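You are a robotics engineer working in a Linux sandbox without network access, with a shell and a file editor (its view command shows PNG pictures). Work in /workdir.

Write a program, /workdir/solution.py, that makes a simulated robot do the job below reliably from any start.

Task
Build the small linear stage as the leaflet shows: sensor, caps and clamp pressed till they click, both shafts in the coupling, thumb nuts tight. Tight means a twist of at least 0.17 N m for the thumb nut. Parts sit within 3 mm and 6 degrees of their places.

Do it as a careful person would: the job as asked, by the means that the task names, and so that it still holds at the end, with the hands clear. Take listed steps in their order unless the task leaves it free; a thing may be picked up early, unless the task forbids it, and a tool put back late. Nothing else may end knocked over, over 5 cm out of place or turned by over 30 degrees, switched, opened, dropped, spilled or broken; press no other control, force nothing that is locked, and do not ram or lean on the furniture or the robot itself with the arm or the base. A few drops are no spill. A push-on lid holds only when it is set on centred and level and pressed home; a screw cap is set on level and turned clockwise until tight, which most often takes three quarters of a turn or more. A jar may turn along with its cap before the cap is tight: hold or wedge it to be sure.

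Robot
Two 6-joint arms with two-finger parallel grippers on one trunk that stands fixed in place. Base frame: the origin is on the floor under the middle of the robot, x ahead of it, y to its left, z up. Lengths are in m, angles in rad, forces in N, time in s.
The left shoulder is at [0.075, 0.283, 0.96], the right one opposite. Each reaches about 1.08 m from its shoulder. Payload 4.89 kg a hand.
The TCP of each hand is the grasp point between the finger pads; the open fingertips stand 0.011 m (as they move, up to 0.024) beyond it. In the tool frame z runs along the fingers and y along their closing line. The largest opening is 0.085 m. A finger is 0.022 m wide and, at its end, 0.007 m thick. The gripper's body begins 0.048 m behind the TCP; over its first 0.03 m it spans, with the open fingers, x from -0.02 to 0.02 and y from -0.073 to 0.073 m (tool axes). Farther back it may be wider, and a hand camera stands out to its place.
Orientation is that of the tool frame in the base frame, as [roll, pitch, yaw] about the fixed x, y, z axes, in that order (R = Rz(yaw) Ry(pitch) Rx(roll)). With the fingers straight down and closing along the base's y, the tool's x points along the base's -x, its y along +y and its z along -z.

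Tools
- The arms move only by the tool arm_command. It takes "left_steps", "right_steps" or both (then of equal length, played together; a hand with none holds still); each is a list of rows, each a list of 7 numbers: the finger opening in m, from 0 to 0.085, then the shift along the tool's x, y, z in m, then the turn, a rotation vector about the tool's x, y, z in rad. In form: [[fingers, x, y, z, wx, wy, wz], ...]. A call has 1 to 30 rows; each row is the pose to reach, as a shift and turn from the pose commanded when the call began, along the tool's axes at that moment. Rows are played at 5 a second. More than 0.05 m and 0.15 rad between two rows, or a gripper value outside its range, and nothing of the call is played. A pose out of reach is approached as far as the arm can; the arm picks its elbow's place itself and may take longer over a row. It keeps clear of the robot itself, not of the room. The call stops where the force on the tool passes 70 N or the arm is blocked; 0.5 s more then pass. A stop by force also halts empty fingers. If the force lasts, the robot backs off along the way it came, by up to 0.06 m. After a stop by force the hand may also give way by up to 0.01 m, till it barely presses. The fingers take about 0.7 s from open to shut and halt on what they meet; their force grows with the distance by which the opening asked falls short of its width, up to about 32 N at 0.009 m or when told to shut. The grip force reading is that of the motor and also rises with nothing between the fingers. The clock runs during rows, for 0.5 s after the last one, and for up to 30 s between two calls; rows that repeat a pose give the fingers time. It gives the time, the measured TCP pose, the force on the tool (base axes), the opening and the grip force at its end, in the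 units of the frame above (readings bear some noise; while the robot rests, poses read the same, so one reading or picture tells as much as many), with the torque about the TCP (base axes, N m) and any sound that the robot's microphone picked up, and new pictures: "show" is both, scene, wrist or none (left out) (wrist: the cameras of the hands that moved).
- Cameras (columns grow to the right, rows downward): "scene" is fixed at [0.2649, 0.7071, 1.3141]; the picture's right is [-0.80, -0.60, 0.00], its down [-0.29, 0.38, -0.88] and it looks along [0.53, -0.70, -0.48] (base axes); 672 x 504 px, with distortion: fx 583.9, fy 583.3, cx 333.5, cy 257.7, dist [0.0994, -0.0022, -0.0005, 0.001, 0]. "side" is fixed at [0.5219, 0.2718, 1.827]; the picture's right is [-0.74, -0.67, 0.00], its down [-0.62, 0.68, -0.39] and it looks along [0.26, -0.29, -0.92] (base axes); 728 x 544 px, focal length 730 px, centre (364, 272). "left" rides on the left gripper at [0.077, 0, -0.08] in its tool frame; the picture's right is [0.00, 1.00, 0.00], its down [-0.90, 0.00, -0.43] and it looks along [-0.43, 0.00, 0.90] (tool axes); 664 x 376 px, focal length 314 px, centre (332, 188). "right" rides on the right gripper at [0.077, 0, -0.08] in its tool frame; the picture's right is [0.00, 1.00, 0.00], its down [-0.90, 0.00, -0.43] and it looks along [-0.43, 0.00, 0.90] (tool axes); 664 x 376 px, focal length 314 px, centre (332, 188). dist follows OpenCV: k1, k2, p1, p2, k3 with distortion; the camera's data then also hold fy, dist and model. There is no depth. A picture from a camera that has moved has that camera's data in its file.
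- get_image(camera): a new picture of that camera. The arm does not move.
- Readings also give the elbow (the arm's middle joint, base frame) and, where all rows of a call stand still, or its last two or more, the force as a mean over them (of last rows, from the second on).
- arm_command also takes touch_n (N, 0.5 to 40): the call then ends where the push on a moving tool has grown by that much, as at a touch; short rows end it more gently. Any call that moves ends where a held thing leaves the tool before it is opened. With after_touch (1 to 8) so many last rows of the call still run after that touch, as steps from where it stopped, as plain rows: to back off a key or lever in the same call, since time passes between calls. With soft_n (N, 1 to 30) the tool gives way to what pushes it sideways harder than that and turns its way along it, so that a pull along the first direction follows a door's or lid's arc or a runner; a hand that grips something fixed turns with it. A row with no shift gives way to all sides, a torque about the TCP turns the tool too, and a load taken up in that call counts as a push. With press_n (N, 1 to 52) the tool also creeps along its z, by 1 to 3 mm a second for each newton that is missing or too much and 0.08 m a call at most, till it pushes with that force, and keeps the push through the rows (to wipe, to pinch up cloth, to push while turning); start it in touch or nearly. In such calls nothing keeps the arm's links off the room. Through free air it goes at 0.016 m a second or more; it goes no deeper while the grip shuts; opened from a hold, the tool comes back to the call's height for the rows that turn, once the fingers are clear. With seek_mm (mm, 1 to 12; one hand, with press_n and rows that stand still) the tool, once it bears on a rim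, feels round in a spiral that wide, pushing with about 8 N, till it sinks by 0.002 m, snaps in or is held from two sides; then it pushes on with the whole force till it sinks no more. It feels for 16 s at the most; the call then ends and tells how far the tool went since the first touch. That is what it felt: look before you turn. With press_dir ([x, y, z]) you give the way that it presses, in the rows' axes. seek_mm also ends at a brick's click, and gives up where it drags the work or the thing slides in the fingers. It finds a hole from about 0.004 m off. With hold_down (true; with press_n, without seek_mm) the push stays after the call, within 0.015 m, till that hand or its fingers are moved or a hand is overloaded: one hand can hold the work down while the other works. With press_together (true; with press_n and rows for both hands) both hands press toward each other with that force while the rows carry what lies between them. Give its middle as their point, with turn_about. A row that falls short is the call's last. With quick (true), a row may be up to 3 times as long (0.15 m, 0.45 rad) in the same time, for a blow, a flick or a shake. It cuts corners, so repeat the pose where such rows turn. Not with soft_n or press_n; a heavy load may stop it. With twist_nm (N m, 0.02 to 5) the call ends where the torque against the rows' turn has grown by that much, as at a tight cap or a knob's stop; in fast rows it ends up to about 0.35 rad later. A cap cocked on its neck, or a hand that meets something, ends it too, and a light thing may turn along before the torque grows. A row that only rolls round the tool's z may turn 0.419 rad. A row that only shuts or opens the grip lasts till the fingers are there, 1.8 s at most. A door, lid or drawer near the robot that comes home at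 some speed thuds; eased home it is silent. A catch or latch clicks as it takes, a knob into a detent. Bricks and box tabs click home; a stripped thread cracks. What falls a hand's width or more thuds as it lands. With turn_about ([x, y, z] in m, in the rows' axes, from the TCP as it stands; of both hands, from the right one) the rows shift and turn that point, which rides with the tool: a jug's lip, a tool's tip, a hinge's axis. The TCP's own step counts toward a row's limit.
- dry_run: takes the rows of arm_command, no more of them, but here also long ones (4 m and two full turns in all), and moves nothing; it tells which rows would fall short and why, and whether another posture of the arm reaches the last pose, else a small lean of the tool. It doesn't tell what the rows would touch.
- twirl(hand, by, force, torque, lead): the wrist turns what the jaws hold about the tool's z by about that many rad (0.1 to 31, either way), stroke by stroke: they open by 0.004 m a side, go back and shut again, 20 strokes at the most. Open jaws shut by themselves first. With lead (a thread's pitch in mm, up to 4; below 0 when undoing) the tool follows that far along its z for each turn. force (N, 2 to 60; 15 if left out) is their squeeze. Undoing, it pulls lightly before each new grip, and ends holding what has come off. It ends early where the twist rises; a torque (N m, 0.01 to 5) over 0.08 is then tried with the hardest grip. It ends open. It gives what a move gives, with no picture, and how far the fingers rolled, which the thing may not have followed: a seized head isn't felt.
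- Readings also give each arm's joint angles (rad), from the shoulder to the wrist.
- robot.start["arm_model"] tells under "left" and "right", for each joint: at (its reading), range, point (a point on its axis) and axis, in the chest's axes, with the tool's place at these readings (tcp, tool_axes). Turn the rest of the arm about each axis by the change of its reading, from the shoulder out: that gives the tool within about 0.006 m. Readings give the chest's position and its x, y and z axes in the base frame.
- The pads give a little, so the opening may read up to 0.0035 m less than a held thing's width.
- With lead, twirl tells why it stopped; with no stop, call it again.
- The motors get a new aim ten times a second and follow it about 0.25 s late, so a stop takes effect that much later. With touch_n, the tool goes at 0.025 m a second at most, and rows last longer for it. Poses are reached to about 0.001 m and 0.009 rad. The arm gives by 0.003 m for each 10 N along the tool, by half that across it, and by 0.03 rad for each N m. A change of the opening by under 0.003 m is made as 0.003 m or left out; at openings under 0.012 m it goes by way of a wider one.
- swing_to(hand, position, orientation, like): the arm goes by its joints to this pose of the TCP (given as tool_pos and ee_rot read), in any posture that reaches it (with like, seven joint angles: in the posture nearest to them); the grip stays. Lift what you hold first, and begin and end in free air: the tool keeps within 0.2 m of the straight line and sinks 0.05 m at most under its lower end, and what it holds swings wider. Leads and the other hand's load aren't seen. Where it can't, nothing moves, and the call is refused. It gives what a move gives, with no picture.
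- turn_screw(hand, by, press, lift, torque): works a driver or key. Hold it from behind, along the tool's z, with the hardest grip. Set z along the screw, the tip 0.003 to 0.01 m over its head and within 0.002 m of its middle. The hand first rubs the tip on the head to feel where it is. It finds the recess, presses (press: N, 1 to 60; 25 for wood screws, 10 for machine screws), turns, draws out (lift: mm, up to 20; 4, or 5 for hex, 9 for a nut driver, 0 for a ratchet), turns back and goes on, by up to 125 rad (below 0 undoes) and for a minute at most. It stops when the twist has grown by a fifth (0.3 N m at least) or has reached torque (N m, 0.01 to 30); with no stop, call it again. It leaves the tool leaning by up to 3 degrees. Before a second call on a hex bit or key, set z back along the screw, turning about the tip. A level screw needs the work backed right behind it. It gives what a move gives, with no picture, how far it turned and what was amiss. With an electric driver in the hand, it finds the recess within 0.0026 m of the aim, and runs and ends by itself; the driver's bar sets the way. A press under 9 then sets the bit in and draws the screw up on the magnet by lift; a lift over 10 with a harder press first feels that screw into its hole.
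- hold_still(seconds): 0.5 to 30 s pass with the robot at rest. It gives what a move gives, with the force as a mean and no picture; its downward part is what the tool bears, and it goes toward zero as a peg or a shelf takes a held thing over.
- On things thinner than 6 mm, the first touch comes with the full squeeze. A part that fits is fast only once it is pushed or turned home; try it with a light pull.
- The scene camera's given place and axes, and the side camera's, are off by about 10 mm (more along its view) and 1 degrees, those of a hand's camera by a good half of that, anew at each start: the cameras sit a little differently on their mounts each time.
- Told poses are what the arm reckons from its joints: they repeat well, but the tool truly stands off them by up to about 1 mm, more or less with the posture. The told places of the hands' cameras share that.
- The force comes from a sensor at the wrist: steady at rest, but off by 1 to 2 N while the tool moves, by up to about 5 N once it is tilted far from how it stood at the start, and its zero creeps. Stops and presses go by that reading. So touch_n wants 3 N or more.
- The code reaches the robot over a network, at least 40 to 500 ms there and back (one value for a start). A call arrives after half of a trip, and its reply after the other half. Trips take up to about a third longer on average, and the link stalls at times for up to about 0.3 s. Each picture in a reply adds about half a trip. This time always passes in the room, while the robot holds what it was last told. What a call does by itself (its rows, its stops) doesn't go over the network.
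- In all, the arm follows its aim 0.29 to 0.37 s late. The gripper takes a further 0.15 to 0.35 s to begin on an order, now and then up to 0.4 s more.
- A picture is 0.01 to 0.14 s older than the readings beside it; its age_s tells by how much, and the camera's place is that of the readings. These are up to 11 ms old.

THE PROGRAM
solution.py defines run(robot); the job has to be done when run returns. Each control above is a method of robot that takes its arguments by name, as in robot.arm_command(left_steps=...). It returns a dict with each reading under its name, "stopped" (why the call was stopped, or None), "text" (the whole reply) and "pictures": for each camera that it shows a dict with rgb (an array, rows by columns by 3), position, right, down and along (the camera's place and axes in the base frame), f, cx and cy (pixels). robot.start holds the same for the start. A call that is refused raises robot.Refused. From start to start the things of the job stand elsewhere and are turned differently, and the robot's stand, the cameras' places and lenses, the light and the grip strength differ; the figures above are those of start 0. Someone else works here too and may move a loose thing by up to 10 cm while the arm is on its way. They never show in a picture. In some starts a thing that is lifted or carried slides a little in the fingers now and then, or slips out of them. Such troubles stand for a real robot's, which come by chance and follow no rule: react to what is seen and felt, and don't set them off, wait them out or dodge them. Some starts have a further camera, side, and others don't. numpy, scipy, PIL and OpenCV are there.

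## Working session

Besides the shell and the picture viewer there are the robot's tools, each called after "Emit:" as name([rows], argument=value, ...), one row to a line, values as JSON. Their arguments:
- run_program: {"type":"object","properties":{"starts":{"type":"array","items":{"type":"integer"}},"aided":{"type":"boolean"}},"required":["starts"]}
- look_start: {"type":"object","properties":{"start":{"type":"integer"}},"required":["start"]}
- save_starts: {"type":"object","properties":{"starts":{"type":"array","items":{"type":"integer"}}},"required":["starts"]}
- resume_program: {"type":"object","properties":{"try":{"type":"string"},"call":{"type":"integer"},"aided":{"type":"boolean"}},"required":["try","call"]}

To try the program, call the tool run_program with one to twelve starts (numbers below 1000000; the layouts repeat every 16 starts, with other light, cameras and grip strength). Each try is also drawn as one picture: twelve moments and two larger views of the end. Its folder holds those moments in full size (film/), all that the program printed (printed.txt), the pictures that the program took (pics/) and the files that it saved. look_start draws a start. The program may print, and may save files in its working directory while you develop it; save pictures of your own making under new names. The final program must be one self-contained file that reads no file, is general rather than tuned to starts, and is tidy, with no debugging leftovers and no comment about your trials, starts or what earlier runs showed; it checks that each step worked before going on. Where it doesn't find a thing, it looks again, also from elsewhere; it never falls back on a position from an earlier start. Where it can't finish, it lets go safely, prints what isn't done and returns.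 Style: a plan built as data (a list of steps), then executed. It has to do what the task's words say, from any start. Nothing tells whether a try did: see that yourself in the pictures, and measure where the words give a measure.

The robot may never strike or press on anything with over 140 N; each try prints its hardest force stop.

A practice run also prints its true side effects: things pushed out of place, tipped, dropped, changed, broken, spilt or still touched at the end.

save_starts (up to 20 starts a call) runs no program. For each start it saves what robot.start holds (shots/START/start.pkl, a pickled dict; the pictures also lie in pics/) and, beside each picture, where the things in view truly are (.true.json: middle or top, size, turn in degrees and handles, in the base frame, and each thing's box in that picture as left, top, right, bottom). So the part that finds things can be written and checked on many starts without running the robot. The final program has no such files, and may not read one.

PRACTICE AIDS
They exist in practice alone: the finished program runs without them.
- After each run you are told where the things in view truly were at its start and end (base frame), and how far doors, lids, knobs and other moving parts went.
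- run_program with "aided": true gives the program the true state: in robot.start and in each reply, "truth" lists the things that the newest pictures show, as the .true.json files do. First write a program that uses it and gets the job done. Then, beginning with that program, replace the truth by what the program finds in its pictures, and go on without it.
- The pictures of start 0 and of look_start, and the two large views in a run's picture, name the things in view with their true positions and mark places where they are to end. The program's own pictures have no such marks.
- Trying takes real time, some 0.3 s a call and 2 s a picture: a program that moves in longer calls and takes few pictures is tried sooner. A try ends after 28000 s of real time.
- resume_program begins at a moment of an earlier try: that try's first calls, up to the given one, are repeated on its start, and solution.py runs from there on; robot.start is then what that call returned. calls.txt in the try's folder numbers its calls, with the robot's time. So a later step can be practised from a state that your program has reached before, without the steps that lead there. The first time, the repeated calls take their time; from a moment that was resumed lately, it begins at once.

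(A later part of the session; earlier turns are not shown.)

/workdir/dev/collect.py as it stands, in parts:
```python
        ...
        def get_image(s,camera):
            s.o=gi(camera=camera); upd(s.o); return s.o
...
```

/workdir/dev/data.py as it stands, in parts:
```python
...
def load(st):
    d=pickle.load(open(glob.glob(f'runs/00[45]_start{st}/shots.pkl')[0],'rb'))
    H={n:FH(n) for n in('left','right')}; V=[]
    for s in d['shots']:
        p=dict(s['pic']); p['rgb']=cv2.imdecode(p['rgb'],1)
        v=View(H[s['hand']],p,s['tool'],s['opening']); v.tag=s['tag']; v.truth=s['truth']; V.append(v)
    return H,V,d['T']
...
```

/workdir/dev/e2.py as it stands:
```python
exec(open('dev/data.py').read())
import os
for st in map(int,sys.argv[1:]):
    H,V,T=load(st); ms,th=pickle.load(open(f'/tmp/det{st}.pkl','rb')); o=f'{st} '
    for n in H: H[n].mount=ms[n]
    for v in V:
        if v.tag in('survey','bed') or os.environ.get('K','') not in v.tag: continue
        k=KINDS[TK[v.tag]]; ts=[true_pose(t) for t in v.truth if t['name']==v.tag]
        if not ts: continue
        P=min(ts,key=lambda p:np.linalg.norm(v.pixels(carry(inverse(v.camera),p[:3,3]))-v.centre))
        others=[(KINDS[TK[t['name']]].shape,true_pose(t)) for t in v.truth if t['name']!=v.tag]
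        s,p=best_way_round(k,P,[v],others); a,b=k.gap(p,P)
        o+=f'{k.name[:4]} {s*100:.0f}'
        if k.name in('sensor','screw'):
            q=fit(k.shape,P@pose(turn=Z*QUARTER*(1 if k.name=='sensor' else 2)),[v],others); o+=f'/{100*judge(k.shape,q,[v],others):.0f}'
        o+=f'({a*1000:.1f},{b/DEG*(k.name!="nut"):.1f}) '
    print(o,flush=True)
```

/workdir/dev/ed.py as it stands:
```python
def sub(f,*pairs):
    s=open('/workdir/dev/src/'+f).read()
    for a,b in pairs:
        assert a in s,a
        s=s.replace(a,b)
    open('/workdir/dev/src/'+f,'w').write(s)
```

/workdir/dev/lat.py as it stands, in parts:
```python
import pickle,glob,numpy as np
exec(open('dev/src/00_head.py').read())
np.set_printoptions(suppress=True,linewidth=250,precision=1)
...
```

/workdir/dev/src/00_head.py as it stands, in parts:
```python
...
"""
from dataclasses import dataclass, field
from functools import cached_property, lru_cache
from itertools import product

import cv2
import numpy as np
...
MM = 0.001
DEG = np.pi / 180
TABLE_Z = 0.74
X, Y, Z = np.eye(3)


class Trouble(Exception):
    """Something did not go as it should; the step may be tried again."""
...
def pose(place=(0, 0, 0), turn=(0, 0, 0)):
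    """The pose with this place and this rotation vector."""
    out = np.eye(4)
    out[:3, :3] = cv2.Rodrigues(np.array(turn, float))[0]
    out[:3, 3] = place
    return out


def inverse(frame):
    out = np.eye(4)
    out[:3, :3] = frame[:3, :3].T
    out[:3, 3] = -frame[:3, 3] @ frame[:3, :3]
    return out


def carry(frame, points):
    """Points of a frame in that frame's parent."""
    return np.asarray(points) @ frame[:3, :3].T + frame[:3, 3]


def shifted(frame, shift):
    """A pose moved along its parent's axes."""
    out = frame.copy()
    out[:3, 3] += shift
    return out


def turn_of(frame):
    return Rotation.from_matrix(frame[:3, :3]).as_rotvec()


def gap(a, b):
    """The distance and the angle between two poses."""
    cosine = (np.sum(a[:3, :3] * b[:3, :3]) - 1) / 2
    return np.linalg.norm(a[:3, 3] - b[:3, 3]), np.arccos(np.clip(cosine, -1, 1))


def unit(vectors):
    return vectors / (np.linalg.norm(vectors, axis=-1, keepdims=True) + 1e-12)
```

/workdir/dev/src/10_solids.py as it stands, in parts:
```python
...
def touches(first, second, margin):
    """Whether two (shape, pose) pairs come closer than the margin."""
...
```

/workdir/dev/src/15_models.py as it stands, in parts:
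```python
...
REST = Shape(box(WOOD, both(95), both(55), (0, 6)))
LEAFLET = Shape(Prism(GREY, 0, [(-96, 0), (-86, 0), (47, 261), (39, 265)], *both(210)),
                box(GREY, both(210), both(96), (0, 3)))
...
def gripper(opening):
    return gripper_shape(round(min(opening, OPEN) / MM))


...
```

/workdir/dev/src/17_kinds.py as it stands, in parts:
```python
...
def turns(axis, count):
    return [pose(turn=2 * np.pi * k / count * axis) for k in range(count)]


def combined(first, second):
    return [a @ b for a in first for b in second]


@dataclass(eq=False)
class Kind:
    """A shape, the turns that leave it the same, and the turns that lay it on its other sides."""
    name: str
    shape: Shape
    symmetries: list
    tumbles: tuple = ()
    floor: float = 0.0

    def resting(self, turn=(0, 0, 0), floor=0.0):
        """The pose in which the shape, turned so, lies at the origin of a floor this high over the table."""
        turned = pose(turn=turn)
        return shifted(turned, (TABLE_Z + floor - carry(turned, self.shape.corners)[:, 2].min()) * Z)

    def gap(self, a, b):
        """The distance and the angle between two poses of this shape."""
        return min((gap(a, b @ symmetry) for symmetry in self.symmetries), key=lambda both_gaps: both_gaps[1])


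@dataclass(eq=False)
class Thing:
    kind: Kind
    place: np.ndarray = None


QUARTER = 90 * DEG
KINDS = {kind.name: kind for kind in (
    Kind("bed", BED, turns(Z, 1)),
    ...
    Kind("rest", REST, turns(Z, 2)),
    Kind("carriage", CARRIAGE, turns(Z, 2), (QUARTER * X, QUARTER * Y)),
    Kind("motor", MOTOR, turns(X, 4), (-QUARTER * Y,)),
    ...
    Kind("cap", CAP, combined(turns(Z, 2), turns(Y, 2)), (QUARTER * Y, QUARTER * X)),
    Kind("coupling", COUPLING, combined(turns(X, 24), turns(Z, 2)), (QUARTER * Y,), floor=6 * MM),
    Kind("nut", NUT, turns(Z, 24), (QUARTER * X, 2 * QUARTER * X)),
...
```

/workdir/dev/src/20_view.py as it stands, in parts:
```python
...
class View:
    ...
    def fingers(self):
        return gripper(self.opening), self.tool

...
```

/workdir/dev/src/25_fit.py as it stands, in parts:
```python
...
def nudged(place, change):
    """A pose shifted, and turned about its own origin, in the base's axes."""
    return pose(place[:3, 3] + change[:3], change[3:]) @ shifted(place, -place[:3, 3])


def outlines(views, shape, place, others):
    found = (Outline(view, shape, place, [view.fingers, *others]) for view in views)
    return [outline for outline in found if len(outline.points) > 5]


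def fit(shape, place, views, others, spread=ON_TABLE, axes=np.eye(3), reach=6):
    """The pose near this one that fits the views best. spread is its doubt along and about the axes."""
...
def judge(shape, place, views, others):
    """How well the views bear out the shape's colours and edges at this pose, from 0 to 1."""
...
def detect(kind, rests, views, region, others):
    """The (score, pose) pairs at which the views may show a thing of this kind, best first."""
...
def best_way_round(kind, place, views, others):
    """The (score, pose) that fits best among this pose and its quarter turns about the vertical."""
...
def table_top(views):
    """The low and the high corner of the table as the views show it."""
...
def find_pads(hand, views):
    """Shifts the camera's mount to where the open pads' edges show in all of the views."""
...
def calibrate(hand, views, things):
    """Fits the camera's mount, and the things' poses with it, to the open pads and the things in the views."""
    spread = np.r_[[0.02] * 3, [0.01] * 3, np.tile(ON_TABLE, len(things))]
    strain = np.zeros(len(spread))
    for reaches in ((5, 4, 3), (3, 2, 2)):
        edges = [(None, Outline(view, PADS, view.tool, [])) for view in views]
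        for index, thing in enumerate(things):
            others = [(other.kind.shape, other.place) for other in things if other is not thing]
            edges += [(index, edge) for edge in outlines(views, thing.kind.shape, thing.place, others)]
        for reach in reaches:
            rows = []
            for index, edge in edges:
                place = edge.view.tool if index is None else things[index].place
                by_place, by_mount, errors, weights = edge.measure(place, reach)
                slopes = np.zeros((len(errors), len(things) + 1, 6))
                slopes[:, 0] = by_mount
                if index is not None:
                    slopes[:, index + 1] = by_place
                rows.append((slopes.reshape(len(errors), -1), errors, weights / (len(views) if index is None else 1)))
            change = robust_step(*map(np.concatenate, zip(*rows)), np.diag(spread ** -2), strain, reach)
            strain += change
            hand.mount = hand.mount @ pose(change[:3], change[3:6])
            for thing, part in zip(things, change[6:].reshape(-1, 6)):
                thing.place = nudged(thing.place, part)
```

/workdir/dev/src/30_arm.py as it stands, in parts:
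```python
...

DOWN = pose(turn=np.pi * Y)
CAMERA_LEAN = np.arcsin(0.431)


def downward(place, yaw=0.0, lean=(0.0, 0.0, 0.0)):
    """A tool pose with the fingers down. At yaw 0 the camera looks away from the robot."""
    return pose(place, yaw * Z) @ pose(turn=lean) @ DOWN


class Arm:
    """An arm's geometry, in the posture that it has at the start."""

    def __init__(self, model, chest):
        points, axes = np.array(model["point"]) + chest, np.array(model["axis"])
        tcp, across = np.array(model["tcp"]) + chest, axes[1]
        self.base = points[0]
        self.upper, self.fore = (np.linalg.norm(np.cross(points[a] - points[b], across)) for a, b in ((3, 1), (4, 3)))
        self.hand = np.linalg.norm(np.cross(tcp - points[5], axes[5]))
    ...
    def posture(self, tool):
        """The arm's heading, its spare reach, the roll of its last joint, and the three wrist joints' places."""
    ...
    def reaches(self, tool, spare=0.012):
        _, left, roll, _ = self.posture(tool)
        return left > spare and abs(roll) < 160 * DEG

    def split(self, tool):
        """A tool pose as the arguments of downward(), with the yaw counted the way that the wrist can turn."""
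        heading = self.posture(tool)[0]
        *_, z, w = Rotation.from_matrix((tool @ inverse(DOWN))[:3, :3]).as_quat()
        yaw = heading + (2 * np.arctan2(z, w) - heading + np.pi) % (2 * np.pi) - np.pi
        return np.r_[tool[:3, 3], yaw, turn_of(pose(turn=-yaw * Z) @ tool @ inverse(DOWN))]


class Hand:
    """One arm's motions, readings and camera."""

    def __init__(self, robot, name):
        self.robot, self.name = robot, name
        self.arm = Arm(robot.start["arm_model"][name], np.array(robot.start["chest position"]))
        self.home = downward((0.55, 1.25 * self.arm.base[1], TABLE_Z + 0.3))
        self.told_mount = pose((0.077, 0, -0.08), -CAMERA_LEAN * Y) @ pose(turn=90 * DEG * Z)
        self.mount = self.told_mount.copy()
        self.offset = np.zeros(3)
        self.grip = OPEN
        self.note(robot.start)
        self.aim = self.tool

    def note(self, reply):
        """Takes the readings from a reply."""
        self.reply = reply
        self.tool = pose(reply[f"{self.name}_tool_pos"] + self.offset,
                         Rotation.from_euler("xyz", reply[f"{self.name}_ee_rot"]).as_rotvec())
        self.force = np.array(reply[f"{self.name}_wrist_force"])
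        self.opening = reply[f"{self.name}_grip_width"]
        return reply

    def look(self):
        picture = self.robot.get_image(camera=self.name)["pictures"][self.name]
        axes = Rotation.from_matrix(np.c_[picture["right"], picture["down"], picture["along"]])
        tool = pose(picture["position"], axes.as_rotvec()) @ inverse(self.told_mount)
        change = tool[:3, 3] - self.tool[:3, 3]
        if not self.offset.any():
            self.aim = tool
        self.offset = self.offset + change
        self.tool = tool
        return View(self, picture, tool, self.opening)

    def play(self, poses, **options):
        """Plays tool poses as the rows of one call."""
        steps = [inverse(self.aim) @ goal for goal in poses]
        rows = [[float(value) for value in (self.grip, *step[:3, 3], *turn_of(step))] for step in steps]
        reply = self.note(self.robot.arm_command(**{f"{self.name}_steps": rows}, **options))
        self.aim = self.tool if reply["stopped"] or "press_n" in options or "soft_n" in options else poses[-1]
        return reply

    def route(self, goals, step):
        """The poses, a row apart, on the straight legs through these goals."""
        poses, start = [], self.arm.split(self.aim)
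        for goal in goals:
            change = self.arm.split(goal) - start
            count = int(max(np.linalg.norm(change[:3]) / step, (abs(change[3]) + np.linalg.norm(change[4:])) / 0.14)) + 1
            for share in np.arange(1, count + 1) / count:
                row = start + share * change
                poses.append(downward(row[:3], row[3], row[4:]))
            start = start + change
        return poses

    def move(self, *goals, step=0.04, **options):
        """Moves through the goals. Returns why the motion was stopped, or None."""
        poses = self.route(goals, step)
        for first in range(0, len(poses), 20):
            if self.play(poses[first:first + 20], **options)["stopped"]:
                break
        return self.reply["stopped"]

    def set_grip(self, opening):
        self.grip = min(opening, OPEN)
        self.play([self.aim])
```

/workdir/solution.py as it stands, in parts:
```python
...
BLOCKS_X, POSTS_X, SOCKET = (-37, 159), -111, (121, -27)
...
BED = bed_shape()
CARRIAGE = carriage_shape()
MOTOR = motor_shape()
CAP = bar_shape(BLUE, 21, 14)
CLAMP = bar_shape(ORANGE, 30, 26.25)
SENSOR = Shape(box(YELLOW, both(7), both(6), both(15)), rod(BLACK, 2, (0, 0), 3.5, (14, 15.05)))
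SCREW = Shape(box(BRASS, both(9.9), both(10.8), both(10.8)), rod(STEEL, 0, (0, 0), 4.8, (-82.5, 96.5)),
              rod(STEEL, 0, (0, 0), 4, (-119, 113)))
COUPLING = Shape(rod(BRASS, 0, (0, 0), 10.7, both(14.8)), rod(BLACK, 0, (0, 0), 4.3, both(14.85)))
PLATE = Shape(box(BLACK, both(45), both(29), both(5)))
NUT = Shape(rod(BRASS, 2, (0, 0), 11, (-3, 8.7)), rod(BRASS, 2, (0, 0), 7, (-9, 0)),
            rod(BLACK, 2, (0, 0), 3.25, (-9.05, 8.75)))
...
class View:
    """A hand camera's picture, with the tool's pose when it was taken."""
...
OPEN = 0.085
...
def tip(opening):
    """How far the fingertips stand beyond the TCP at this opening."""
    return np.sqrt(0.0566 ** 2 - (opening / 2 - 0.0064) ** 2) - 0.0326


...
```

```bash
cd /workdir
python3 - <<'EOF'
exec(open('dev/ed.py').read())
s=open('dev/src/30_arm.py').read()
a=s.index("DOWN = pose"); b=s.index("class Arm")
s=s[:a]+'''CAMERA_LEAN = np.arcsin(0.431)
GIVE = 0.6 * MM


'''+s[b:s.index("class Hand")]+'''class Hand:
    """One arm's motions, readings and camera. aim is the commanded pose, tool the measured one."""

    def __init__(self, robot, name):
        self.robot, self.name = robot, name
        self.arm = Arm(robot.start["arm_model"][name], np.array(robot.start["chest position"]))
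        self.home = downward((0.55, 1.25 * self.arm.base[1], TABLE_Z + 0.3))
        self.told_mount = pose((0.077, 0, -0.08), -CAMERA_LEAN * Y) @ pose(turn=QUARTER * Z)
        self.mount = self.told_mount
        self.offset = np.zeros(3)
        self.table_colour = None
        self.grip = OPEN
        self.load = self.held = None
        self.note(robot.start)
        self.look()
        self.aim = self.tool

    def note(self, reply):
        """Takes the readings from a reply."""
        self.tool = pose(reply[f"{self.name}_tool_pos"] + self.offset,
                         Rotation.from_euler("xyz", reply[f"{self.name}_ee_rot"]).as_rotvec())
        self.opening = reply[f"{self.name}_grip_width"]
        self.stopped = reply.get("stopped") or ""
        self.heard = str(reply.get("heard") or "")
        if self.load:
            self.load.place = self.tool @ self.held

    def look(self):
        picture = self.robot.get_image(camera=self.name)["pictures"][self.name]
        axes = Rotation.from_matrix(np.c_[picture["right"], picture["down"], picture["along"]])
        tool = pose(picture["position"], axes.as_rotvec()) @ inverse(self.told_mount)
        self.offset = self.offset + tool[:3, 3] - self.tool[:3, 3]
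        self.tool = tool
        return View(self, picture, tool, self.opening)

    def play(self, poses, **options):
        """Plays tool poses as the rows of one call. Returns whether the call was stopped."""
        steps = [inverse(self.aim) @ goal for goal in poses]
        rows = [[float(value) for value in (self.grip, *step[:3, 3], *turn_of(step))] for step in steps]
        self.note(self.robot.arm_command(**{f"{self.name}_steps": rows}, **options))
        if "on the row's line" in self.stopped:
            way = unit(poses[-1][:3, 3] - self.aim[:3, 3])
            nearest = min(poses, key=lambda row: gap(row, self.tool))
            self.aim = shifted(nearest, way * (way @ (self.tool[:3, 3] - nearest[:3, 3])))
        else:
            self.aim = self.tool if self.stopped else poses[-1]
        if self.load and self.opening < 5 * MM:
            name, self.load = self.load.kind.name, None
            raise Trouble(f"the {name} slipped out of the fingers")
        return bool(self.stopped)

    def route(self, goals, step):
        """The poses, a row apart, on the straight legs through these goals."""
        poses, start = [], self.arm.split(self.aim)
        for goal in goals:
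            change = self.arm.split(goal) - start
            turn = abs(change[3]) + np.linalg.norm(change[4:])
            count = int(max(np.linalg.norm(change[:3]) / step, turn / 0.14)) + 1
            for share in np.arange(1, count + 1) / count:
                row = start + share * change
                poses.append(downward(row[:3], row[3], row[4:]))
            start = start + change
        return poses

    def move(self, *goals, step=0.012):
        """Moves through the goals, in free air."""
        poses = self.route(goals, step)
        for first in range(0, len(poses), 20):
            if self.play(poses[first:first + 20]):
                raise Trouble(f"the {self.name} arm was stopped: {self.stopped}")

    def push(self, shift, force, step=1.5 * MM):
        """Moves straight until the push has grown by this force, and eases off there. Returns whether it has."""
        count = min(int(np.linalg.norm(shift) / step) + 1, 30)
        return self.play([shifted(self.aim, shift * (row + 1) / count) for row in range(count)], touch_n=force)

    def set_grip(self, opening):
        self.grip = min(opening, OPEN)
        self.play([self.aim])

    def release(self):
        """Opens the fingers a little and draws them back."""
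        self.load = None
        self.set_grip(self.opening + 9 * MM)
        self.move(shifted(self.aim, -0.035 * self.aim[:3, 2]))
        if gap(self.aim, self.tool)[0] > 1.2 * MM:
            self.aim = self.tool


'''
open('dev/src/30_arm.py','w').write(s)
sub('00_head.py',("DEG = np.pi / 180\n","DEG = np.pi / 180\nQUARTER = 90 * DEG\n"),("def unit(",'''DOWN = pose(turn=np.pi * Y)


def downward(place, yaw=0.0, lean=(0.0, 0.0, 0.0)):
    """A tool pose with the fingers down. At yaw 0 the camera looks away from the robot."""
    return pose(place, yaw * Z) @ pose(turn=lean) @ DOWN


def unit('''))
sub('17_kinds.py',("QUARTER = 90 * DEG\n",""),
('''@dataclass(eq=False)
class Kind:
    """A shape, the turns that leave it the same, and the turns that lay it on its other sides."""
''','''@dataclass(eq=False)
class Grasp:
    """The tool's pose in a part's frame, the part's width there, and whether it can be fitted when held so."""
    tool: np.ndarray
    width: float
    fits: bool
    cost: float


def pinches(width, depth, yaws, x=0, z=0, fits=True):
    """The grasps, at every lean, with the fingertips about depth beyond the point (x, 0, z); mm and degrees."""
    return [Grasp(downward((x * MM, 0, z * MM), yaw * DEG, lean * DEG * Y) @ pose(((depth - less) * MM - tip(width * MM)) * Z),
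                  width * MM, fits, 0.06 * less)
            for yaw, lean, less in product(yaws, range(-180, 180, 15), (0, 1.5, 3))]


@dataclass(eq=False)
class Kind:
    """A shape, the turns that leave it the same, its grasps, and the turns that lay it on its other sides."""
'''),("    tumbles: tuple = ()\n","    grasps: list = ()\n    tumbles: tuple = ()\n"),
("""    kind: Kind
    place: np.ndarray = None
""",'''    """A thing, its pose where that is known, and its pose on the bed once it is fitted."""
    kind: Kind
    place: np.ndarray = None
    seat: np.ndarray = None

    @property
    def body(self):
        return self.kind.shape, self.place
'''))
s=open('dev/src/17_kinds.py').read()
s=s[:s.index("KINDS = ")]+'''ALONG, ACROSS = (0, 180), (90, -90)
KINDS = {kind.name: kind for kind in (
    Kind("bed", BED, turns(Z, 1)),
    Kind("leaflet", LEAFLET, turns(Z, 1)),
    Kind("rest", REST, turns(Z, 2)),
    Kind("carriage", CARRIAGE, turns(Z, 2), pinches(50, 8, ACROSS, z=24) + pinches(56, 8, ALONG, z=24),
         (QUARTER * X, QUARTER * Y)),
    Kind("motor", MOTOR, turns(X, 4), pinches(42, 10, ALONG, x=-20), (-QUARTER * Y,)),
    Kind("plate", PLATE, turns(Z, 2), pinches(58, 3.5, ALONG), floor=16 * MM),
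    Kind("screw", SCREW, turns(X, 4), pinches(10, 8, (0,), x=41) + pinches(10, 8, (180,), x=-41)),
    Kind("clamp", CLAMP, combined(turns(Z, 2), turns(Y, 2)), pinches(16, 5, ACROSS) + pinches(60, 5, ALONG, fits=False),
         (QUARTER * Y, QUARTER * X)),
    Kind("cap", CAP, combined(turns(Z, 2), turns(Y, 2)), pinches(16, 5, ACROSS) + pinches(42, 5, ALONG, fits=False),
         (QUARTER * Y, QUARTER * X)),
    Kind("coupling", COUPLING, combined(turns(X, 24), turns(Z, 2)),
         pinches(21, 4.5, ALONG) + pinches(30, 4.5, ACROSS, fits=False), (QUARTER * Y,), floor=6 * MM),
    Kind("nut", NUT, turns(Z, 24), pinches(22, 6, (0,), z=3), (QUARTER * Y, 2 * QUARTER * Y)),
    Kind("sensor", SENSOR, turns(Z, 2), pinches(14, 6, ACROSS, z=7) + pinches(12, 6, ALONG, z=7),
         (QUARTER * X, QUARTER * Y, 2 * QUARTER * X)))}


'''
open('dev/src/17_kinds.py','w').write(s)
sub('25_fit.py',("[(other.kind.shape, other.place) for other","[other.body for other"),("outlines(views, thing.kind.shape, thing.place, others)","outlines(views, *thing.body, others)"))
EOF
cat > dev/src/40_cell.py <<'EOF'
# ---------------------------------------------------------------- the table and the ways across it

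SURE = 0.42
CRUISE = TABLE_Z + 0.1
LOOKOUTS = {"right": ((0.70, -0.55, 0), (0.86, -0.50, 12), (0.80, -0.17, 12), (0.68, -0.15, 0)),
            "left": ((0.68, 0.33, 0), (0.84, 0.40, 12), (0.80, 0.10, 12))}


def lowest(shape, place):
    return carry(place, shape.corners)[:, 2].min()


class Cell:
    """The two hands and what is known of the things on the table."""

    def __init__(self, robot, parts):
        self.hands = [Hand(robot, name) for name in LOOKOUTS]
        self.things = {name: Thing(KINDS[name.split()[-1]]) for name in ("bed", "leaflet", "rest", *parts)}
        self.bed = self.things["bed"]
        self.top = None

    def bodies(self, *but):
        """The (shape, pose) pairs of the things whose places are known."""
        return [thing.body for thing in self.things.values() if thing.place is not None and thing not in but]

    def put_bed(self, place):
        """Notes the bed's pose, and with it that of the parts on it."""
        self.bed.place = place
        for thing in self.things.values():
            if thing.seat is not None:
                thing.place = place @ thing.seat

    def free(self, hand, tool, opening, margin, *but):
        """Whether the hand reaches this pose and stays that far from the table and the things."""
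        if not hand.arm.reaches(tool) or lowest(gripper(opening), tool) < TABLE_Z + margin:
            return False
        wrist = hand.arm.posture(tool)[3]
        return wrist[:, 2].min() > TABLE_Z + 0.09 and not any(
            touches((gripper(opening), tool), (shape, place), margin)
            or shape.distance(carry(inverse(place), wrist)).min() < 0.07 for shape, place in self.bodies(*but))

    def passable(self, hand, goals):
        """Whether the hand and its load get through these goals; the room they need shrinks toward both ends."""
        for tool in hand.route(goals, 0.015):
            margin = min(0.012, 0.25 * min(gap(tool, end)[0] for end in (hand.aim, goals[-1])) - 0.01)
            if not self.free(hand, tool, max(hand.grip, hand.opening), margin, hand.load):
                return False
            if hand.load and any(touches((hand.load.kind.shape, tool @ hand.held), body, margin)
                                 for body in self.bodies(hand.load)):
                return False
        return True

    def raised(self, hand, tool, height=CRUISE, back=0.0):
        """A pose lifted till hand and load are at this height, and drawn back at least as far as its reach needs."""
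        bottom = lowest(gripper(hand.opening), tool)
        if hand.load:
            bottom = min(bottom, lowest(hand.load.kind.shape, tool @ hand.held))
        tool = shifted(tool, max(height - bottom, 0) * Z - back * X)
        inward = unit((hand.arm.base - hand.arm.posture(tool)[3][0]) * (1, 1, 0))
        return shifted(tool, inward * 1.2 * max(0.018 - hand.arm.posture(tool)[1], 0))

    def travel(self, hand, goal):
        """Parks the other hand, and takes this one up, across and down to the goal."""
        for other in self.hands:
            if other is not hand and goal is not hand.home and gap(other.aim, other.home)[0] > 0.02:
                self.travel(other, other.home)
        backs = sorted(product((0, 0.1, 0.22), repeat=2), key=sum)
        for height, (first, second) in product((CRUISE, CRUISE + 0.05), backs):
            goals = [self.raised(hand, hand.aim, height), self.raised(hand, hand.aim, height, first),
                     self.raised(hand, goal, height, second), self.raised(hand, goal, height), goal]
            if self.passable(hand, goals):
                return hand.move(*goals, step=0.025 if hand.load else 0.04)
        raise Trouble(f"the {hand.name} hand finds no free way")

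    def vantage(self, thing, round_by=0.0):
        """A hand and a pose from which its camera sees the thing from near by."""
        shape, place = thing.body
        middle = carry(place, (shape.low + shape.high) / 2)
        hands = sorted(self.hands, key=lambda hand: np.linalg.norm(middle - hand.arm.base))
        for farther, hand, yaw, lean in product((0, 0.06, 0.14), hands, (0, -30, 30), range(0, 40, 8)):
            tool = downward(middle, yaw * DEG + round_by, -lean * DEG * Y)
            camera = tool @ hand.mount
            tool = shifted(tool, middle - camera[:3, 3] - (0.21 + 0.4 * shape.radius + farther) * camera[:3, 2])
            if self.free(hand, tool, OPEN, 0.02, thing):
                return hand, tool
        raise Trouble(f"there is no place from which to see the {thing.kind.name}")

    def look_round(self, hand):
        """The views from all of a hand's lookouts."""
        views, hand.grip = [], OPEN
        for x, y, lean in LOOKOUTS[hand.name]:
            self.travel(hand, downward((x, y, TABLE_Z + 0.32), 0, -lean * DEG * Y))
            views.append(hand.look())
        return views

    def spot(self, thing, views, within=2.0):
        """Searches the views for a thing, lying any way, near its last place. Returns whether it was found."""
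        kind, (low, high) = thing.kind, self.top
        if thing.place is not None:
            low, high = np.maximum(low, thing.place[:2, 3] - within), np.minimum(high, thing.place[:2, 3] + within)
        riders = [other for other in self.things.values() if other.seat is not None and thing is self.bed]
        upright = [kind.resting(floor=floor) for floor in {kind.floor, 0.0}]
        found = []
        for rests in (upright, [kind.resting(turn) for turn in kind.tumbles]):
            found = sorted(found + detect(kind, rests, views, (low, high), self.bodies(thing, *riders)), key=first_of)
            if found and found[-1][0] > 0.6:
                break
        if not found or found[-1][0] < (0.3 if riders else SURE):
            return False
        thing.place = found[-1][1]
        self.put_bed(self.bed.place)
        return True

    def survey(self):
        """Finds the table, the things on it and the true places of the hands' cameras."""
        views = {hand: self.look_round(hand) for hand in self.hands}
        everything = sum(views.values(), [])
        for hand in self.hands:
            find_pads(hand, views[hand])
            calibrate(hand, views[hand], [])
        self.top = table_top(everything)
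        things = sorted(self.things.values(), key=lambda thing: list(KINDS).index(thing.kind.name))
        steady = [thing for thing in things if self.spot(thing, everything) and thing.kind.shape is not LEAFLET]
        for hand in self.hands:
            calibrate(hand, views[hand], steady)
        for thing in things:
            if thing.place is None:
                any(self.spot(thing, [view]) for view in reversed(everything))

    def review(self, view, *but):
        """Looks for each loose thing that this view should show, and does not, near where it was."""
        for thing in self.things.values():
            if thing.place is None or thing.seat is not None or thing in but or thing.kind.shape is LEAFLET:
                continue
            shape, others = thing.kind.shape, self.bodies(thing)
            if any(edge.share > 0.4 for edge in outlines([view], *thing.body, others)):
                if judge(shape, fit(*thing.body, [view], others), [view], others) < 0.25:
                    self.spot(thing, [view], within=0.13)

    def inspect(self, thing, round_by=0.0):
        """Looks at a thing's last place from near by. Returns whether it is there, now measured closely."""
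        for _ in range(3):
            hand, tool = self.vantage(thing, round_by)
            hand.grip = OPEN
            self.travel(hand, tool)
            view = hand.look()
            self.review(view, thing)
            score, place = best_way_round(thing.kind, thing.place, [view], self.bodies(thing))
            if score > SURE:
                thing.place = place
                self.put_bed(self.bed.place)
                return True
            if not self.spot(thing, [view], within=0.3):
                break
        return False

    def find(self, thing):
        """Finds a loose thing: where it was last, else from the lookouts."""
        if thing.place is not None and any(self.inspect(thing, turn * DEG) for turn in (0, 70, -70)):
            return
        for hand in self.hands:
            if self.spot(thing, self.look_round(hand)) and self.inspect(thing):
                return
        thing.place = None
        raise Trouble(f"the {thing.kind.name} is nowhere to be seen")


EOF
cat > dev/src/50_grasp.py <<'EOF'
# ---------------------------------------------------------------- picking up and laying down

SPARE_OPENING = 12 * MM
IN_FINGERS = np.array([0.002, 0.0005, 0.0004, 0.004, 0.03, 0.006])
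SLID_IN_FINGERS = np.array([0.006, 0.0005, 0.006, 0.01, 0.2, 0.01])


def lean_of(tool):
    return np.arccos(np.clip(-tool[2, 2], -1, 1))


def holds(cell, thing, place, choices, lean_cost, most_lean=62 * DEG):
    """The free ways to hold a thing at a place, cheapest first: (cost, hand, grasp, tool) from such choices."""
    poses, found = place @ np.array(thing.kind.symmetries), []
    for cost, hand, grasp, *_ in choices:
        tools = poses @ grasp.tool
        for tool in tools[(-tools[:, 2, 2] > np.cos(most_lean)) & (abs(tools[:, 2, 1]) < 0.2)]:
            _, spare, roll, _ = hand.arm.posture(tool)
            if spare > 0.024:
                found.append((cost + lean_cost * lean_of(tool) ** 2 + 0.02 * roll ** 2, hand, grasp, tool))
    for cost, hand, grasp, tool in sorted(found, key=first_of):
        opening = grasp.width + SPARE_OPENING
        if all(cell.free(hand, shifted(tool, -back * tool[:3, 2]), opening, margin, thing)
               for back, margin in ((0, 1.2 * MM), (0.02, 2 * MM), (0.05, 4 * MM))):
            yield cost, hand, grasp, tool


def clear_spots(cell, thing):
    """A few well separated places on the table with much room round them."""
    low, high = cell.top
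    grid = np.stack(np.meshgrid(np.arange(low[0] + 0.07, low[0] + 0.3, 0.02), np.arange(low[1] + 0.1, high[1] - 0.1, 0.02),
                                TABLE_Z + 4 * MM), -1).reshape(-1, 3)
    room = np.min([shape.distance(carry(inverse(place), grid)) for shape, place in cell.bodies(thing)], 0)
    room = np.minimum(room, grid[:, 0] - low[0])
    spots = []
    for index in np.argsort(abs(grid[:, 1]) / 20 - np.minimum(room, 0.1)):
        if room[index] > 0.04 and all(np.linalg.norm(grid[index] - spot) > 0.1 for spot in spots):
            spots.append(grid[index])
    return [spot * (1, 1, 0) for spot in spots[:7]]


def plan_grasp(cell, thing, goal, most_lean):
    """The hand, grasp and tool pose to take a thing with, and the tool pose to lay it down at first, if need be."""
    kind = thing.kind
    choices = [(grasp.cost, hand, grasp) for hand in cell.hands for grasp in kind.grasps]
    starts = list(holds(cell, thing, thing.place, choices, 1.5))
    ends = list(holds(cell, thing, goal, [choice for choice in choices if choice[2].fits], 15, most_lean))
    if not starts or not ends:
        raise Trouble(f"no hand gets at the {kind.name}" + ("'s place" if starts else ""))
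    starts, ends = (list({hold[1:3]: hold for hold in reversed(found)}.values()) for found in (starts, ends))
    plans = [(start[0] + end[0], *start[1:], None) for start in starts for end in ends if start[1:3] == end[1:3]]
    if not plans or min(plans, key=first_of)[0] > 0.8 + min(ends, key=first_of)[0]:
        upright = max((thing.place @ symmetry)[2, 2] for symmetry in kind.symmetries)
        rests = [kind.resting(turn) for turn in ([(0, 0, 0)] if upright > -0.5 else kind.tumbles[:-1])]
        for spot, yaw, rest in product(clear_spots(cell, thing), range(0, 360, 30), rests):
            stop = pose(spot, yaw * DEG * Z) @ rest
            if any(touches((kind.shape, stop), body, 0.02) for body in cell.bodies(thing)):
                continue
            down = next(holds(cell, thing, stop, starts, 1.5), None)
            onward = next(holds(cell, thing, stop, ends, 1.5), None) if upright > -0.5 else (0,)
            if down and onward:
                start = next(start for start in starts if start[1:3] == down[1:3])
                way = gap(thing.place, stop)[0] + gap(stop, goal)[0] - gap(thing.place, goal)[0]
                plans.append((0.8 + down[0] + onward[0] + way, *start[1:], down[3]))
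    if not plans:
        raise Trouble(f"there is no way to bring the {kind.name} to its place")
    return min(plans, key=first_of)[1:]


def pick_up(cell, thing, hand, grasp, tool):
    """Takes a thing, after a last look at it from just above."""
    shape, held = thing.kind.shape, inverse(tool) @ thing.place
    hand.grip = min(grasp.width + SPARE_OPENING, OPEN)
    cell.travel(hand, shifted(tool, -0.05 * tool[:3, 2]))
    views, others = [hand.look()], cell.bodies(thing)
    place = fit(*thing.body, views, others)
    if judge(shape, place, views, others) < 0.25 or gap(place, thing.place)[0] > 5 * MM:
        raise Trouble(f"the {thing.kind.name} is no longer where it was")
    thing.place = shifted(thing.place, (place[:3, 3] - thing.place[:3, 3]) * (1, 1, 0))
    tool = thing.place @ inverse(held)
    hand.move(shifted(tool, -0.045 * tool[:3, 2]))
    if hand.push(0.045 * tool[:3, 2], 6, step=4 * MM):
        hand.move(shifted(tool, -0.05 * tool[:3, 2]))
        raise Trouble(f"the fingers met something on their way to the {thing.kind.name}")
    hand.set_grip(0)
    if abs(hand.opening - grasp.width) > 3.5 * MM:
        hand.release()
        raise Trouble(f"the fingers did not close on the {thing.kind.name} as they should")
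    hand.load, hand.held = thing, shifted(inverse(grasp.tool), (inverse(hand.tool) @ tool)[:3, 3] * (1, 0, 1))
    hand.move(shifted(hand.aim, 0.025 * Z), step=6 * MM)


def measure_load(cell, hand, view):
    """Measures how the load sits in the fingers."""
    thing = hand.load
    shape, others, expected = thing.kind.shape, cell.bodies(thing), hand.tool @ hand.held
    place = fit(shape, expected, [view], others, IN_FINGERS, hand.tool[:3, :3])
    found = [(judge(shape, place, [view], others) + 0.04, place)]
    for x, z, turn in ((0, 0, 0), *product((-5, 0, 5), (0, 5), (-12, 0, 12))):
        start = hand.tool @ nudged(hand.held, np.array([x * MM, 0, z * MM, 0, turn * DEG, 0]))
        place = fit(shape, start, [view], others, SLID_IN_FINGERS, hand.tool[:3, :3], reach=10)
        found.append((judge(shape, place, [view], others), place))
        if max(found, key=first_of)[0] > 0.6:
            break
    score, thing.place = max(found, key=first_of)
    hand.held = inverse(hand.tool) @ thing.place
    return score


def lay_down(cell, hand, place):
    """Sets the load down at a place on the table and lets go."""
    cell.travel(hand, shifted(place, 0.03 * Z) @ inverse(hand.held))
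    measure_load(cell, hand, hand.look())
    hand.move(shifted(place, 0.01 * Z) @ inverse(hand.held))
    hand.push(-0.016 * Z, 3)
    hand.load.place = place
    hand.release()


def fetch(cell, thing, seat, most_lean):
    """Gets a thing into a hand that can bring it to its seat on the bed, laying it down between where need be."""
    for _ in range(5):
        cell.find(thing)
        hand, grasp, tool, stop = plan_grasp(cell, thing, cell.bed.place @ seat, most_lean)
        pick_up(cell, thing, hand, grasp, tool)
        if stop is None:
            return hand
        lay_down(cell, hand, stop @ inverse(grasp.tool))
    raise Trouble(f"the {thing.kind.name} could not be taken the right way")


EOF
cat > dev/src/60_steps.py <<'EOF'
# ---------------------------------------------------------------- fitting the parts

BED_SEEN_AGAIN = np.array([0.005, 0.005, 0.0005, 0.002, 0.002, 0.03])
IN_PLACE = np.array([0.003, 0.003, 0.001, 0.02, 0.02, 0.05])


@dataclass(frozen=True)
class Step:
    """A part, how it is fitted, its seat on the bed, and how far above and before the seat it starts (mm)."""
    part: str
    action: object
    place: tuple
    above: float
    before: float = 0
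    most_lean: float = 32 * DEG

    @property
    def seat(self):
        return pose(np.array(self.place) * MM)


def measure_bed(cell, view):
    """Measures the bed's pose anew. Returns whether the view shows it near where it was."""
    others = cell.bodies(cell.bed)
    for reach in (6, 14):
        place = fit(*cell.bed.body, [view], others, BED_SEEN_AGAIN, reach=reach)
        if judge(BED, place, [view], others) > 0.35:
            cell.put_bed(place)
            return True
    return False


def seat_for(cell, hand, step):
    """The step's seat, turned the way that suits the hand's hold on the part."""
    def awkward(seat):
        tool = cell.bed.place @ seat @ inverse(hand.held)
        return 10 * lean_of(tool) + abs(hand.arm.posture(tool)[2])

    seats = sorted((step.seat @ symmetry for symmetry in hand.load.kind.symmetries), key=awkward)
    for seat in seats:
        tool = cell.bed.place @ seat @ inverse(hand.held)
        if lean_of(tool) < step.most_lean + 5 * DEG and cell.free(hand, tool, hand.opening + SPARE_OPENING, 0, hand.load):
            return seat
    raise Trouble(f"the hand cannot bring the {step.part} to its place as it holds it")


def line_up(cell, hand, start):
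    """Brings the load to a pose over the bed, measuring both in the same pictures."""
    cell.travel(hand, cell.raised(hand, cell.bed.place @ start @ inverse(hand.held)))
    for look in range(4):
        view = hand.look()
        measure_load(cell, hand, view)
        if not measure_bed(cell, view):
            raise Trouble("the bed is no longer where it was")
        tool = cell.bed.place @ start @ inverse(hand.held)
        if not cell.passable(hand, [tool]):
            raise Trouble("the way down to the bed is not free")
        off = gap(tool, hand.aim)[0]
        hand.move(tool)
        if look and off < 1.5 * MM:
            return
    raise Trouble(f"the {hand.load.kind.name} does not stay in line")


def short_of(cell, hand, seat):
    """How far the load still is from a seat, along the bed's axes."""
    return seat[:3, 3] - (inverse(cell.bed.place) @ hand.tool @ hand.held)[:3, 3]


def lower(cell, hand, seat, force):
    """Pushes the load down toward a seat with this force. Returns how high over it the load stays."""
    hand.push((short_of(cell, hand, seat)[2] - force * GIVE - 2 * MM) * Z, force)
    return -short_of(cell, hand, seat)[2]


def set_on(cell, hand, seat):
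    """Lets the load down onto its seat."""
    if not any(lower(cell, hand, seat, force) < 1.5 * MM for force in (5, 8, 10)):
        raise Trouble(f"the {hand.load.kind.name} does not go down onto its seat")


def click_in(cell, hand, seat):
    """Presses the load down till it clicks."""
    clicked = False
    for force in (8, 26, 36):
        height = lower(cell, hand, seat, force)
        clicked |= "snap" in hand.heard or "click" in hand.heard
        if clicked and height < 1.5 * MM:
            return
    raise Trouble(f"the {hand.load.kind.name} does not click home")


def slide_on(cell, hand, seat):
    """Lets the load down to the height of the screw and slides it along the bed."""
    hand.push(short_of(cell, hand, seat)[2] * Z, 4)
    for force in (3, 4, 5):
        hand.push(short_of(cell, hand, seat)[0] * cell.bed.place[:3, 0], force, step=MM)
        if short_of(cell, hand, seat)[0] < MM:
            return
    raise Trouble(f"the {hand.load.kind.name} does not slide home")


def screw_on(cell, hand, seat):
    """Sets a thumb nut on its stud and turns it till it is tight."""
    lower(cell, hand, seat, 4)
    hand.load = None
    for _ in range(4):
        hand.note(hand.robot.twirl(hand=hand.name, by=31, force=20, torque=0.25, lead=1.0))
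        hand.aim, hand.grip = hand.tool, hand.opening
        if hand.stopped:
            return
    raise Trouble("the nut does not come tight")


def check_seat(cell, hand, thing, seat):
    """Looks at a part that was let go, and notes it as fitted if it sits where it should."""
    view = hand.look()
    thing.place = cell.bed.place @ seat
    if not measure_bed(cell, view):
        cell.find(cell.bed)
    others = cell.bodies(thing)
    thing.place = fit(thing.kind.shape, cell.bed.place @ seat, [view], others, IN_PLACE)
    distance, angle = gap(thing.place, cell.bed.place @ seat)
    if judge(*thing.body, [view], others) < 0.3 or distance > 2.2 * MM or angle > 4 * DEG:
        raise Trouble(f"the {thing.kind.name} does not sit in its place")
    thing.seat = inverse(cell.bed.place) @ thing.place


def carry_out(cell, step):
    thing = cell.things[step.part]
    hand = fetch(cell, thing, step.seat, step.most_lean)
    seat = seat_for(cell, hand, step)
    line_up(cell, hand, shifted(seat, np.array([-step.before, 0, step.above]) * MM))
    step.action(cell, hand, seat)
    hand.release()
    check_seat(cell, hand, thing, seat)


PLAN = [
    Step("sensor", click_in, (*SOCKET, 35), above=13),
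    Step("carriage", set_on, (54, 0, 21), above=12),
    Step("screw", set_on, (54, 0, 46), above=28),
    Step("first cap", click_in, (BLOCKS_X[0], 0, 58.4), above=13),
    Step("second cap", click_in, (BLOCKS_X[1], 0, 58.4), above=13),
    Step("coupling", slide_on, (-64.5, 0, 46), above=2, before=20),
    Step("motor", slide_on, (-116, 0, 46), above=56, before=19),
    Step("clamp", click_in, (POSTS_X, 0, 75), above=13),
    Step("plate", set_on, (54, 0, 63), above=21),
    Step("first nut", screw_on, (36, -20, 77), above=11, most_lean=2 * DEG),
    Step("second nut", screw_on, (72, 20, 77), above=11, most_lean=2 * DEG),
]


def run(robot):
    cell = Cell(robot, [step.part for step in PLAN])
    cell.survey()
    for step in PLAN:
        carry_out(cell, step)
    for hand in cell.hands:
        cell.travel(hand, hand.home)
EOF
python3 - <<'EOF'
exec(open('/workdir/dev/ed.py').read())
sub('00_head.py',("from itertools import product\n","from itertools import product\nfrom operator import itemgetter\n"),("X, Y, Z = np.eye(3)\n","X, Y, Z = np.eye(3)\nfirst_of = itemgetter(0)\n"),("dataclass, field","dataclass"))
EOF
cat > dev/trace.py <<'EOF'

# ======================= DEV TRACE
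import builtins as _b, pickle as _pk, re as _re, time as _t, traceback as _tb, sys as _sys
_log=open('log.txt','w'); _shots=open('shots.pk','wb')
def log(*a): _b.print(*a,file=_log,flush=True)
def print(*a): log('PRINT',*a); _b.print(*a)
np.set_printoptions(suppress=True,linewidth=220,precision=1)
_TK={'stage bed':'bed','small carriage':'carriage','lead screw':'screw','stepper motor':'motor','shaft coupling':'coupling','stage plate':'plate','limit sensor':'sensor','bearing cap':'cap','motor clamp':'clamp','thumb nut':'nut','parts rest':'rest','leaflet':'leaflet'}
def _tp(t):
    n=t['name']; T=pose(t['centre'],t['yaw']*DEG*Z)
    return T@pose({'stage bed':(0,0,-.038),'small carriage':(0,0,-.0265),'lead screw':(.003,0,0),'stepper motor':(-.008,0,0),'parts rest':(0,0,-.008),'leaflet':(0,0,-.133)}.get(n,(0,0,0)))
def _p(T): return 'None' if T is None else f'{T[:3,3]*1000}{turn_of(T)/DEG}'
class _W:
    cell=None; truth=None; n=0; pic=0
    def __init__(s,r): s.r=r; s.start=r.start; s.Refused=r.Refused
    def __getattr__(s,n):
        def f(**k):
            o=getattr(s.r,n)(**k); _W.n+=1; _W.o=o
            if o.get('truth'): _W.truth=o['truth']
            opt={a:b for a,b in k.items() if 'steps' not in a}
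            if n!='get_image' and (opt or o['stopped'] or o.get('heard')):
                h=k.get('hand') or ('left' if 'left_steps' in k else 'right')
                ex={a:o[a] for a in o if not _re.match(r'(left|right|chest|time_s|truth|text|stopped|pictures)',a)}
                st=o['stopped'] and _re.sub(r'\((left|right) hand\): the force on the tool changed.*','touch',o['stopped'])
                if st or ex or opt.get('touch_n')!=6: log('      #',_W.n,h[0],opt,'F',o[h+'_wrist_force'],'M',o[h+'_moment'],'w',o[h+'_grip_width'],st,ex or '')
            return o
        return f
def _tr(thing):
    c=[t for t in _W.truth or [] if _TK[t['name']]==thing.kind.name]
    if not c or thing.place is None: return ''
    t=min(c,key=lambda t:gap(_tp(t),thing.place)[0]); b=[_tp(t) for t in _W.truth if t['name']=='stage bed']
    return f" | true err {(thing.place[:3,3]-_tp(t)[:3,3])*1000} tilt {t['tilt']}"+(f" on bed {carry(inverse(b[0]),_tp(t)[:3,3])*1000}" if b and thing.kind.name!='bed' else '')
def _wrap(owner,name,after=None,before=None):
    g=globals(); f=getattr(owner,name) if owner else g.get(name)
    if f is None: return
    def w(*a,**k):
        if before: before(*a,**k)
        r=f(*a,**k)
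        if after: after(r,*a,**k)
        return r
    setattr(owner,name,w) if owner else g.__setitem__(name,w)
def _look(v,h):
    p=dict(_W.o['pictures'][h.name]); p['rgb']=cv2.imencode('.png',p['rgb'])[1]; c=_W.cell
    _pk.dump(dict(hand=h.name,pic=p,tool=v.tool,opening=v.opening,truth=_W.o.get('truth'),mount=h.mount,colour=h.table_colour,call=_W.n,tag=_sys._getframe(2).f_code.co_name,
        things=c and {n:(h.tool@h.held if t is h.load else t.place,t.seat) for n,t in c.things.items()},load=c and [n for n,t in c.things.items() if t is h.load],top=c and c.top),_shots); _shots.flush(); v.n=_W.pic; _W.pic+=1
_J=[0]
def _rel(T): return _p(inverse(_W.cell.bed.place)@T)
_wrap(Hand,'look',_look)
_wrap(None,'judge',lambda r,*a:_J.__setitem__(0,round(float(r),2)))
_wrap(Cell,'survey',lambda r,c:log('survey',*[_p(inverse(h.told_mount)@h.mount) for h in c.hands],'missing',[n for n,t in c.things.items() if t.place is None],'bed',_p(c.bed.place)),lambda c:setattr(_W,'cell',c))
_wrap(Cell,'spot',lambda r,c,t,v,within=2:len(v)<7 and log('   spot',t.kind.name,r,_p(t.place),'pics',[x.n for x in v],_tr(t)))
_wrap(Cell,'inspect',lambda r,c,t,*a:log('   inspect',t.kind.name,r,_p(t.place),'pic',_W.pic-1,_tr(t)))
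_wrap(None,'plan_grasp',lambda r,*a:log('   grasp',r[0].name,'w',r[1].width,'cost',r[1].cost,'lean',round(lean_of(r[2])/DEG),'roll',round(r[0].arm.posture(r[2])[2]/DEG),'stop',r[3] is not None and (r[3][:3,3]*1000,round(lean_of(r[3])/DEG))))
_H=[0]
_wrap(None,'measure_load',lambda r,c,h,v:log('   load pic',v.n,'score',r and round(r,2),'d',(h.held[:3,3]-_H[0][:3,3])*1000,turn_of(h.held@inverse(_H[0]))/DEG,'w',h.opening,_tr(h.load)),lambda c,h,v:_H.__setitem__(0,h.held))
_wrap(None,'measure_bed',lambda r,c,v:log('   bed',r,_J[0],'d',_p(inverse(_H[0])@c.bed.place),_tr(c.bed)),lambda c,v:_H.__setitem__(0,c.bed.place))
_wrap(Hand,'push',lambda r,h,*a,**k:h.load and log('      at',_rel(h.load.place)))
_wrap(None,'check_seat',lambda r,c,h,t,s:log('   SEATED',t.kind.name,_J[0],_p(t.seat@inverse(s)@pose(s[:3,3])),'pic',_W.pic-1,_tr(t)))
_wrap(None,'carry_out',None,lambda c,s,*a:log('STEP',s.part,'call',_W.n,'cpu',round(_t.process_time())))
_wrap(Trouble,'__init__',lambda r,s,m:log('TROUBLE',m,'score',_J[0],'pic',_W.pic-1,'call',_W.n))
_run=run
def run(robot):
    try: _run(_W(robot))
    except Exception: log(_tb.format_exc()); _b.print('EXC',_tb.format_exc().splitlines()[-1])
    log('END cpu',round(_t.process_time()))
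EOF
cat > dev/mk.sh <<'EOF'
cd /workdir; cat dev/src/*.py dev/trace.py $1 > solution.py; python3 -c "compile(open('solution.py').read(),'s','exec')"
EOF
sh dev/mk.sh
```

```text
(no output)
```

Emit:
run_program(starts=[3], aided=true)

```text
start 3: the program ran to its end; ended at 147 s after 66 calls; force stops 0; side effects: none; picture: runs/009_start3/film.png
truly, at the start (base frame, m): stage bed middle [0.817, 0.014, 0.778], turned -89.0 degrees; small carriage middle [0.665, -0.047, 0.767], turned -151.0 degrees; lead screw middle [0.672, 0.118, 0.751], turned 121.0 degrees; shaft coupling middle [0.954, 0.308, 0.757], turned -151.0 degrees; stepper motor middle [0.722, 0.295, 0.761], turned -154.0 degrees; stage plate middle [0.902, 0.39, 0.761], turned -69.0 degrees; limit sensor middle [0.755, -0.281, 0.755], turned 130.0 degrees; bearing cap middle [0.671, -0.17, 0.748], turned 97.0 degrees; bearing cap middle [0.799, -0.317, 0.748], turned 85.0 degrees; motor clamp middle [0.918, -0.098, 0.748], turned 145.0 degrees; thumb nut middle [0.86, -0.356, 0.749], turned -44.0 degrees; thumb nut middle [0.796, -0.241, 0.749], turned 176.0 degrees; parts rest middle [0.917, 0.347, 0.748], turned -69.0 degrees
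truly, at the end (base frame, m): stage bed middle [0.816, 0.013, 0.778], turned -89.0 degrees; small carriage middle [0.817, -0.041, 0.787], turned -90.0 degrees; lead screw middle [0.683, 0.022, 0.751], turned 122.0 degrees; shaft coupling middle [0.954, 0.308, 0.757], turned -151.0 degrees; stepper motor middle [0.722, 0.295, 0.761], turned -154.0 degrees; stage plate middle [0.902, 0.39, 0.761], turned -69.0 degrees; limit sensor middle [0.791, -0.108, 0.775], turned 91.0 degrees; bearing cap middle [0.671, -0.17, 0.748], turned 97.0 degrees; bearing cap middle [0.799, -0.317, 0.748], turned 85.0 degrees; motor clamp middle [0.918, -0.098, 0.748], turned 145.0 degrees; thumb nut middle [0.86, -0.356, 0.749], turned -44.0 degrees; thumb nut middle [0.796, -0.241, 0.749], turned 176.0 degrees; parts rest middle [0.917, 0.347, 0.748], turned -69.0 degrees; leaflet middle [1.08, -0.013, 0.873], turned -90.0 degrees
EXC <run_path>.Trouble: the fingers did not close on the screw as they should
```

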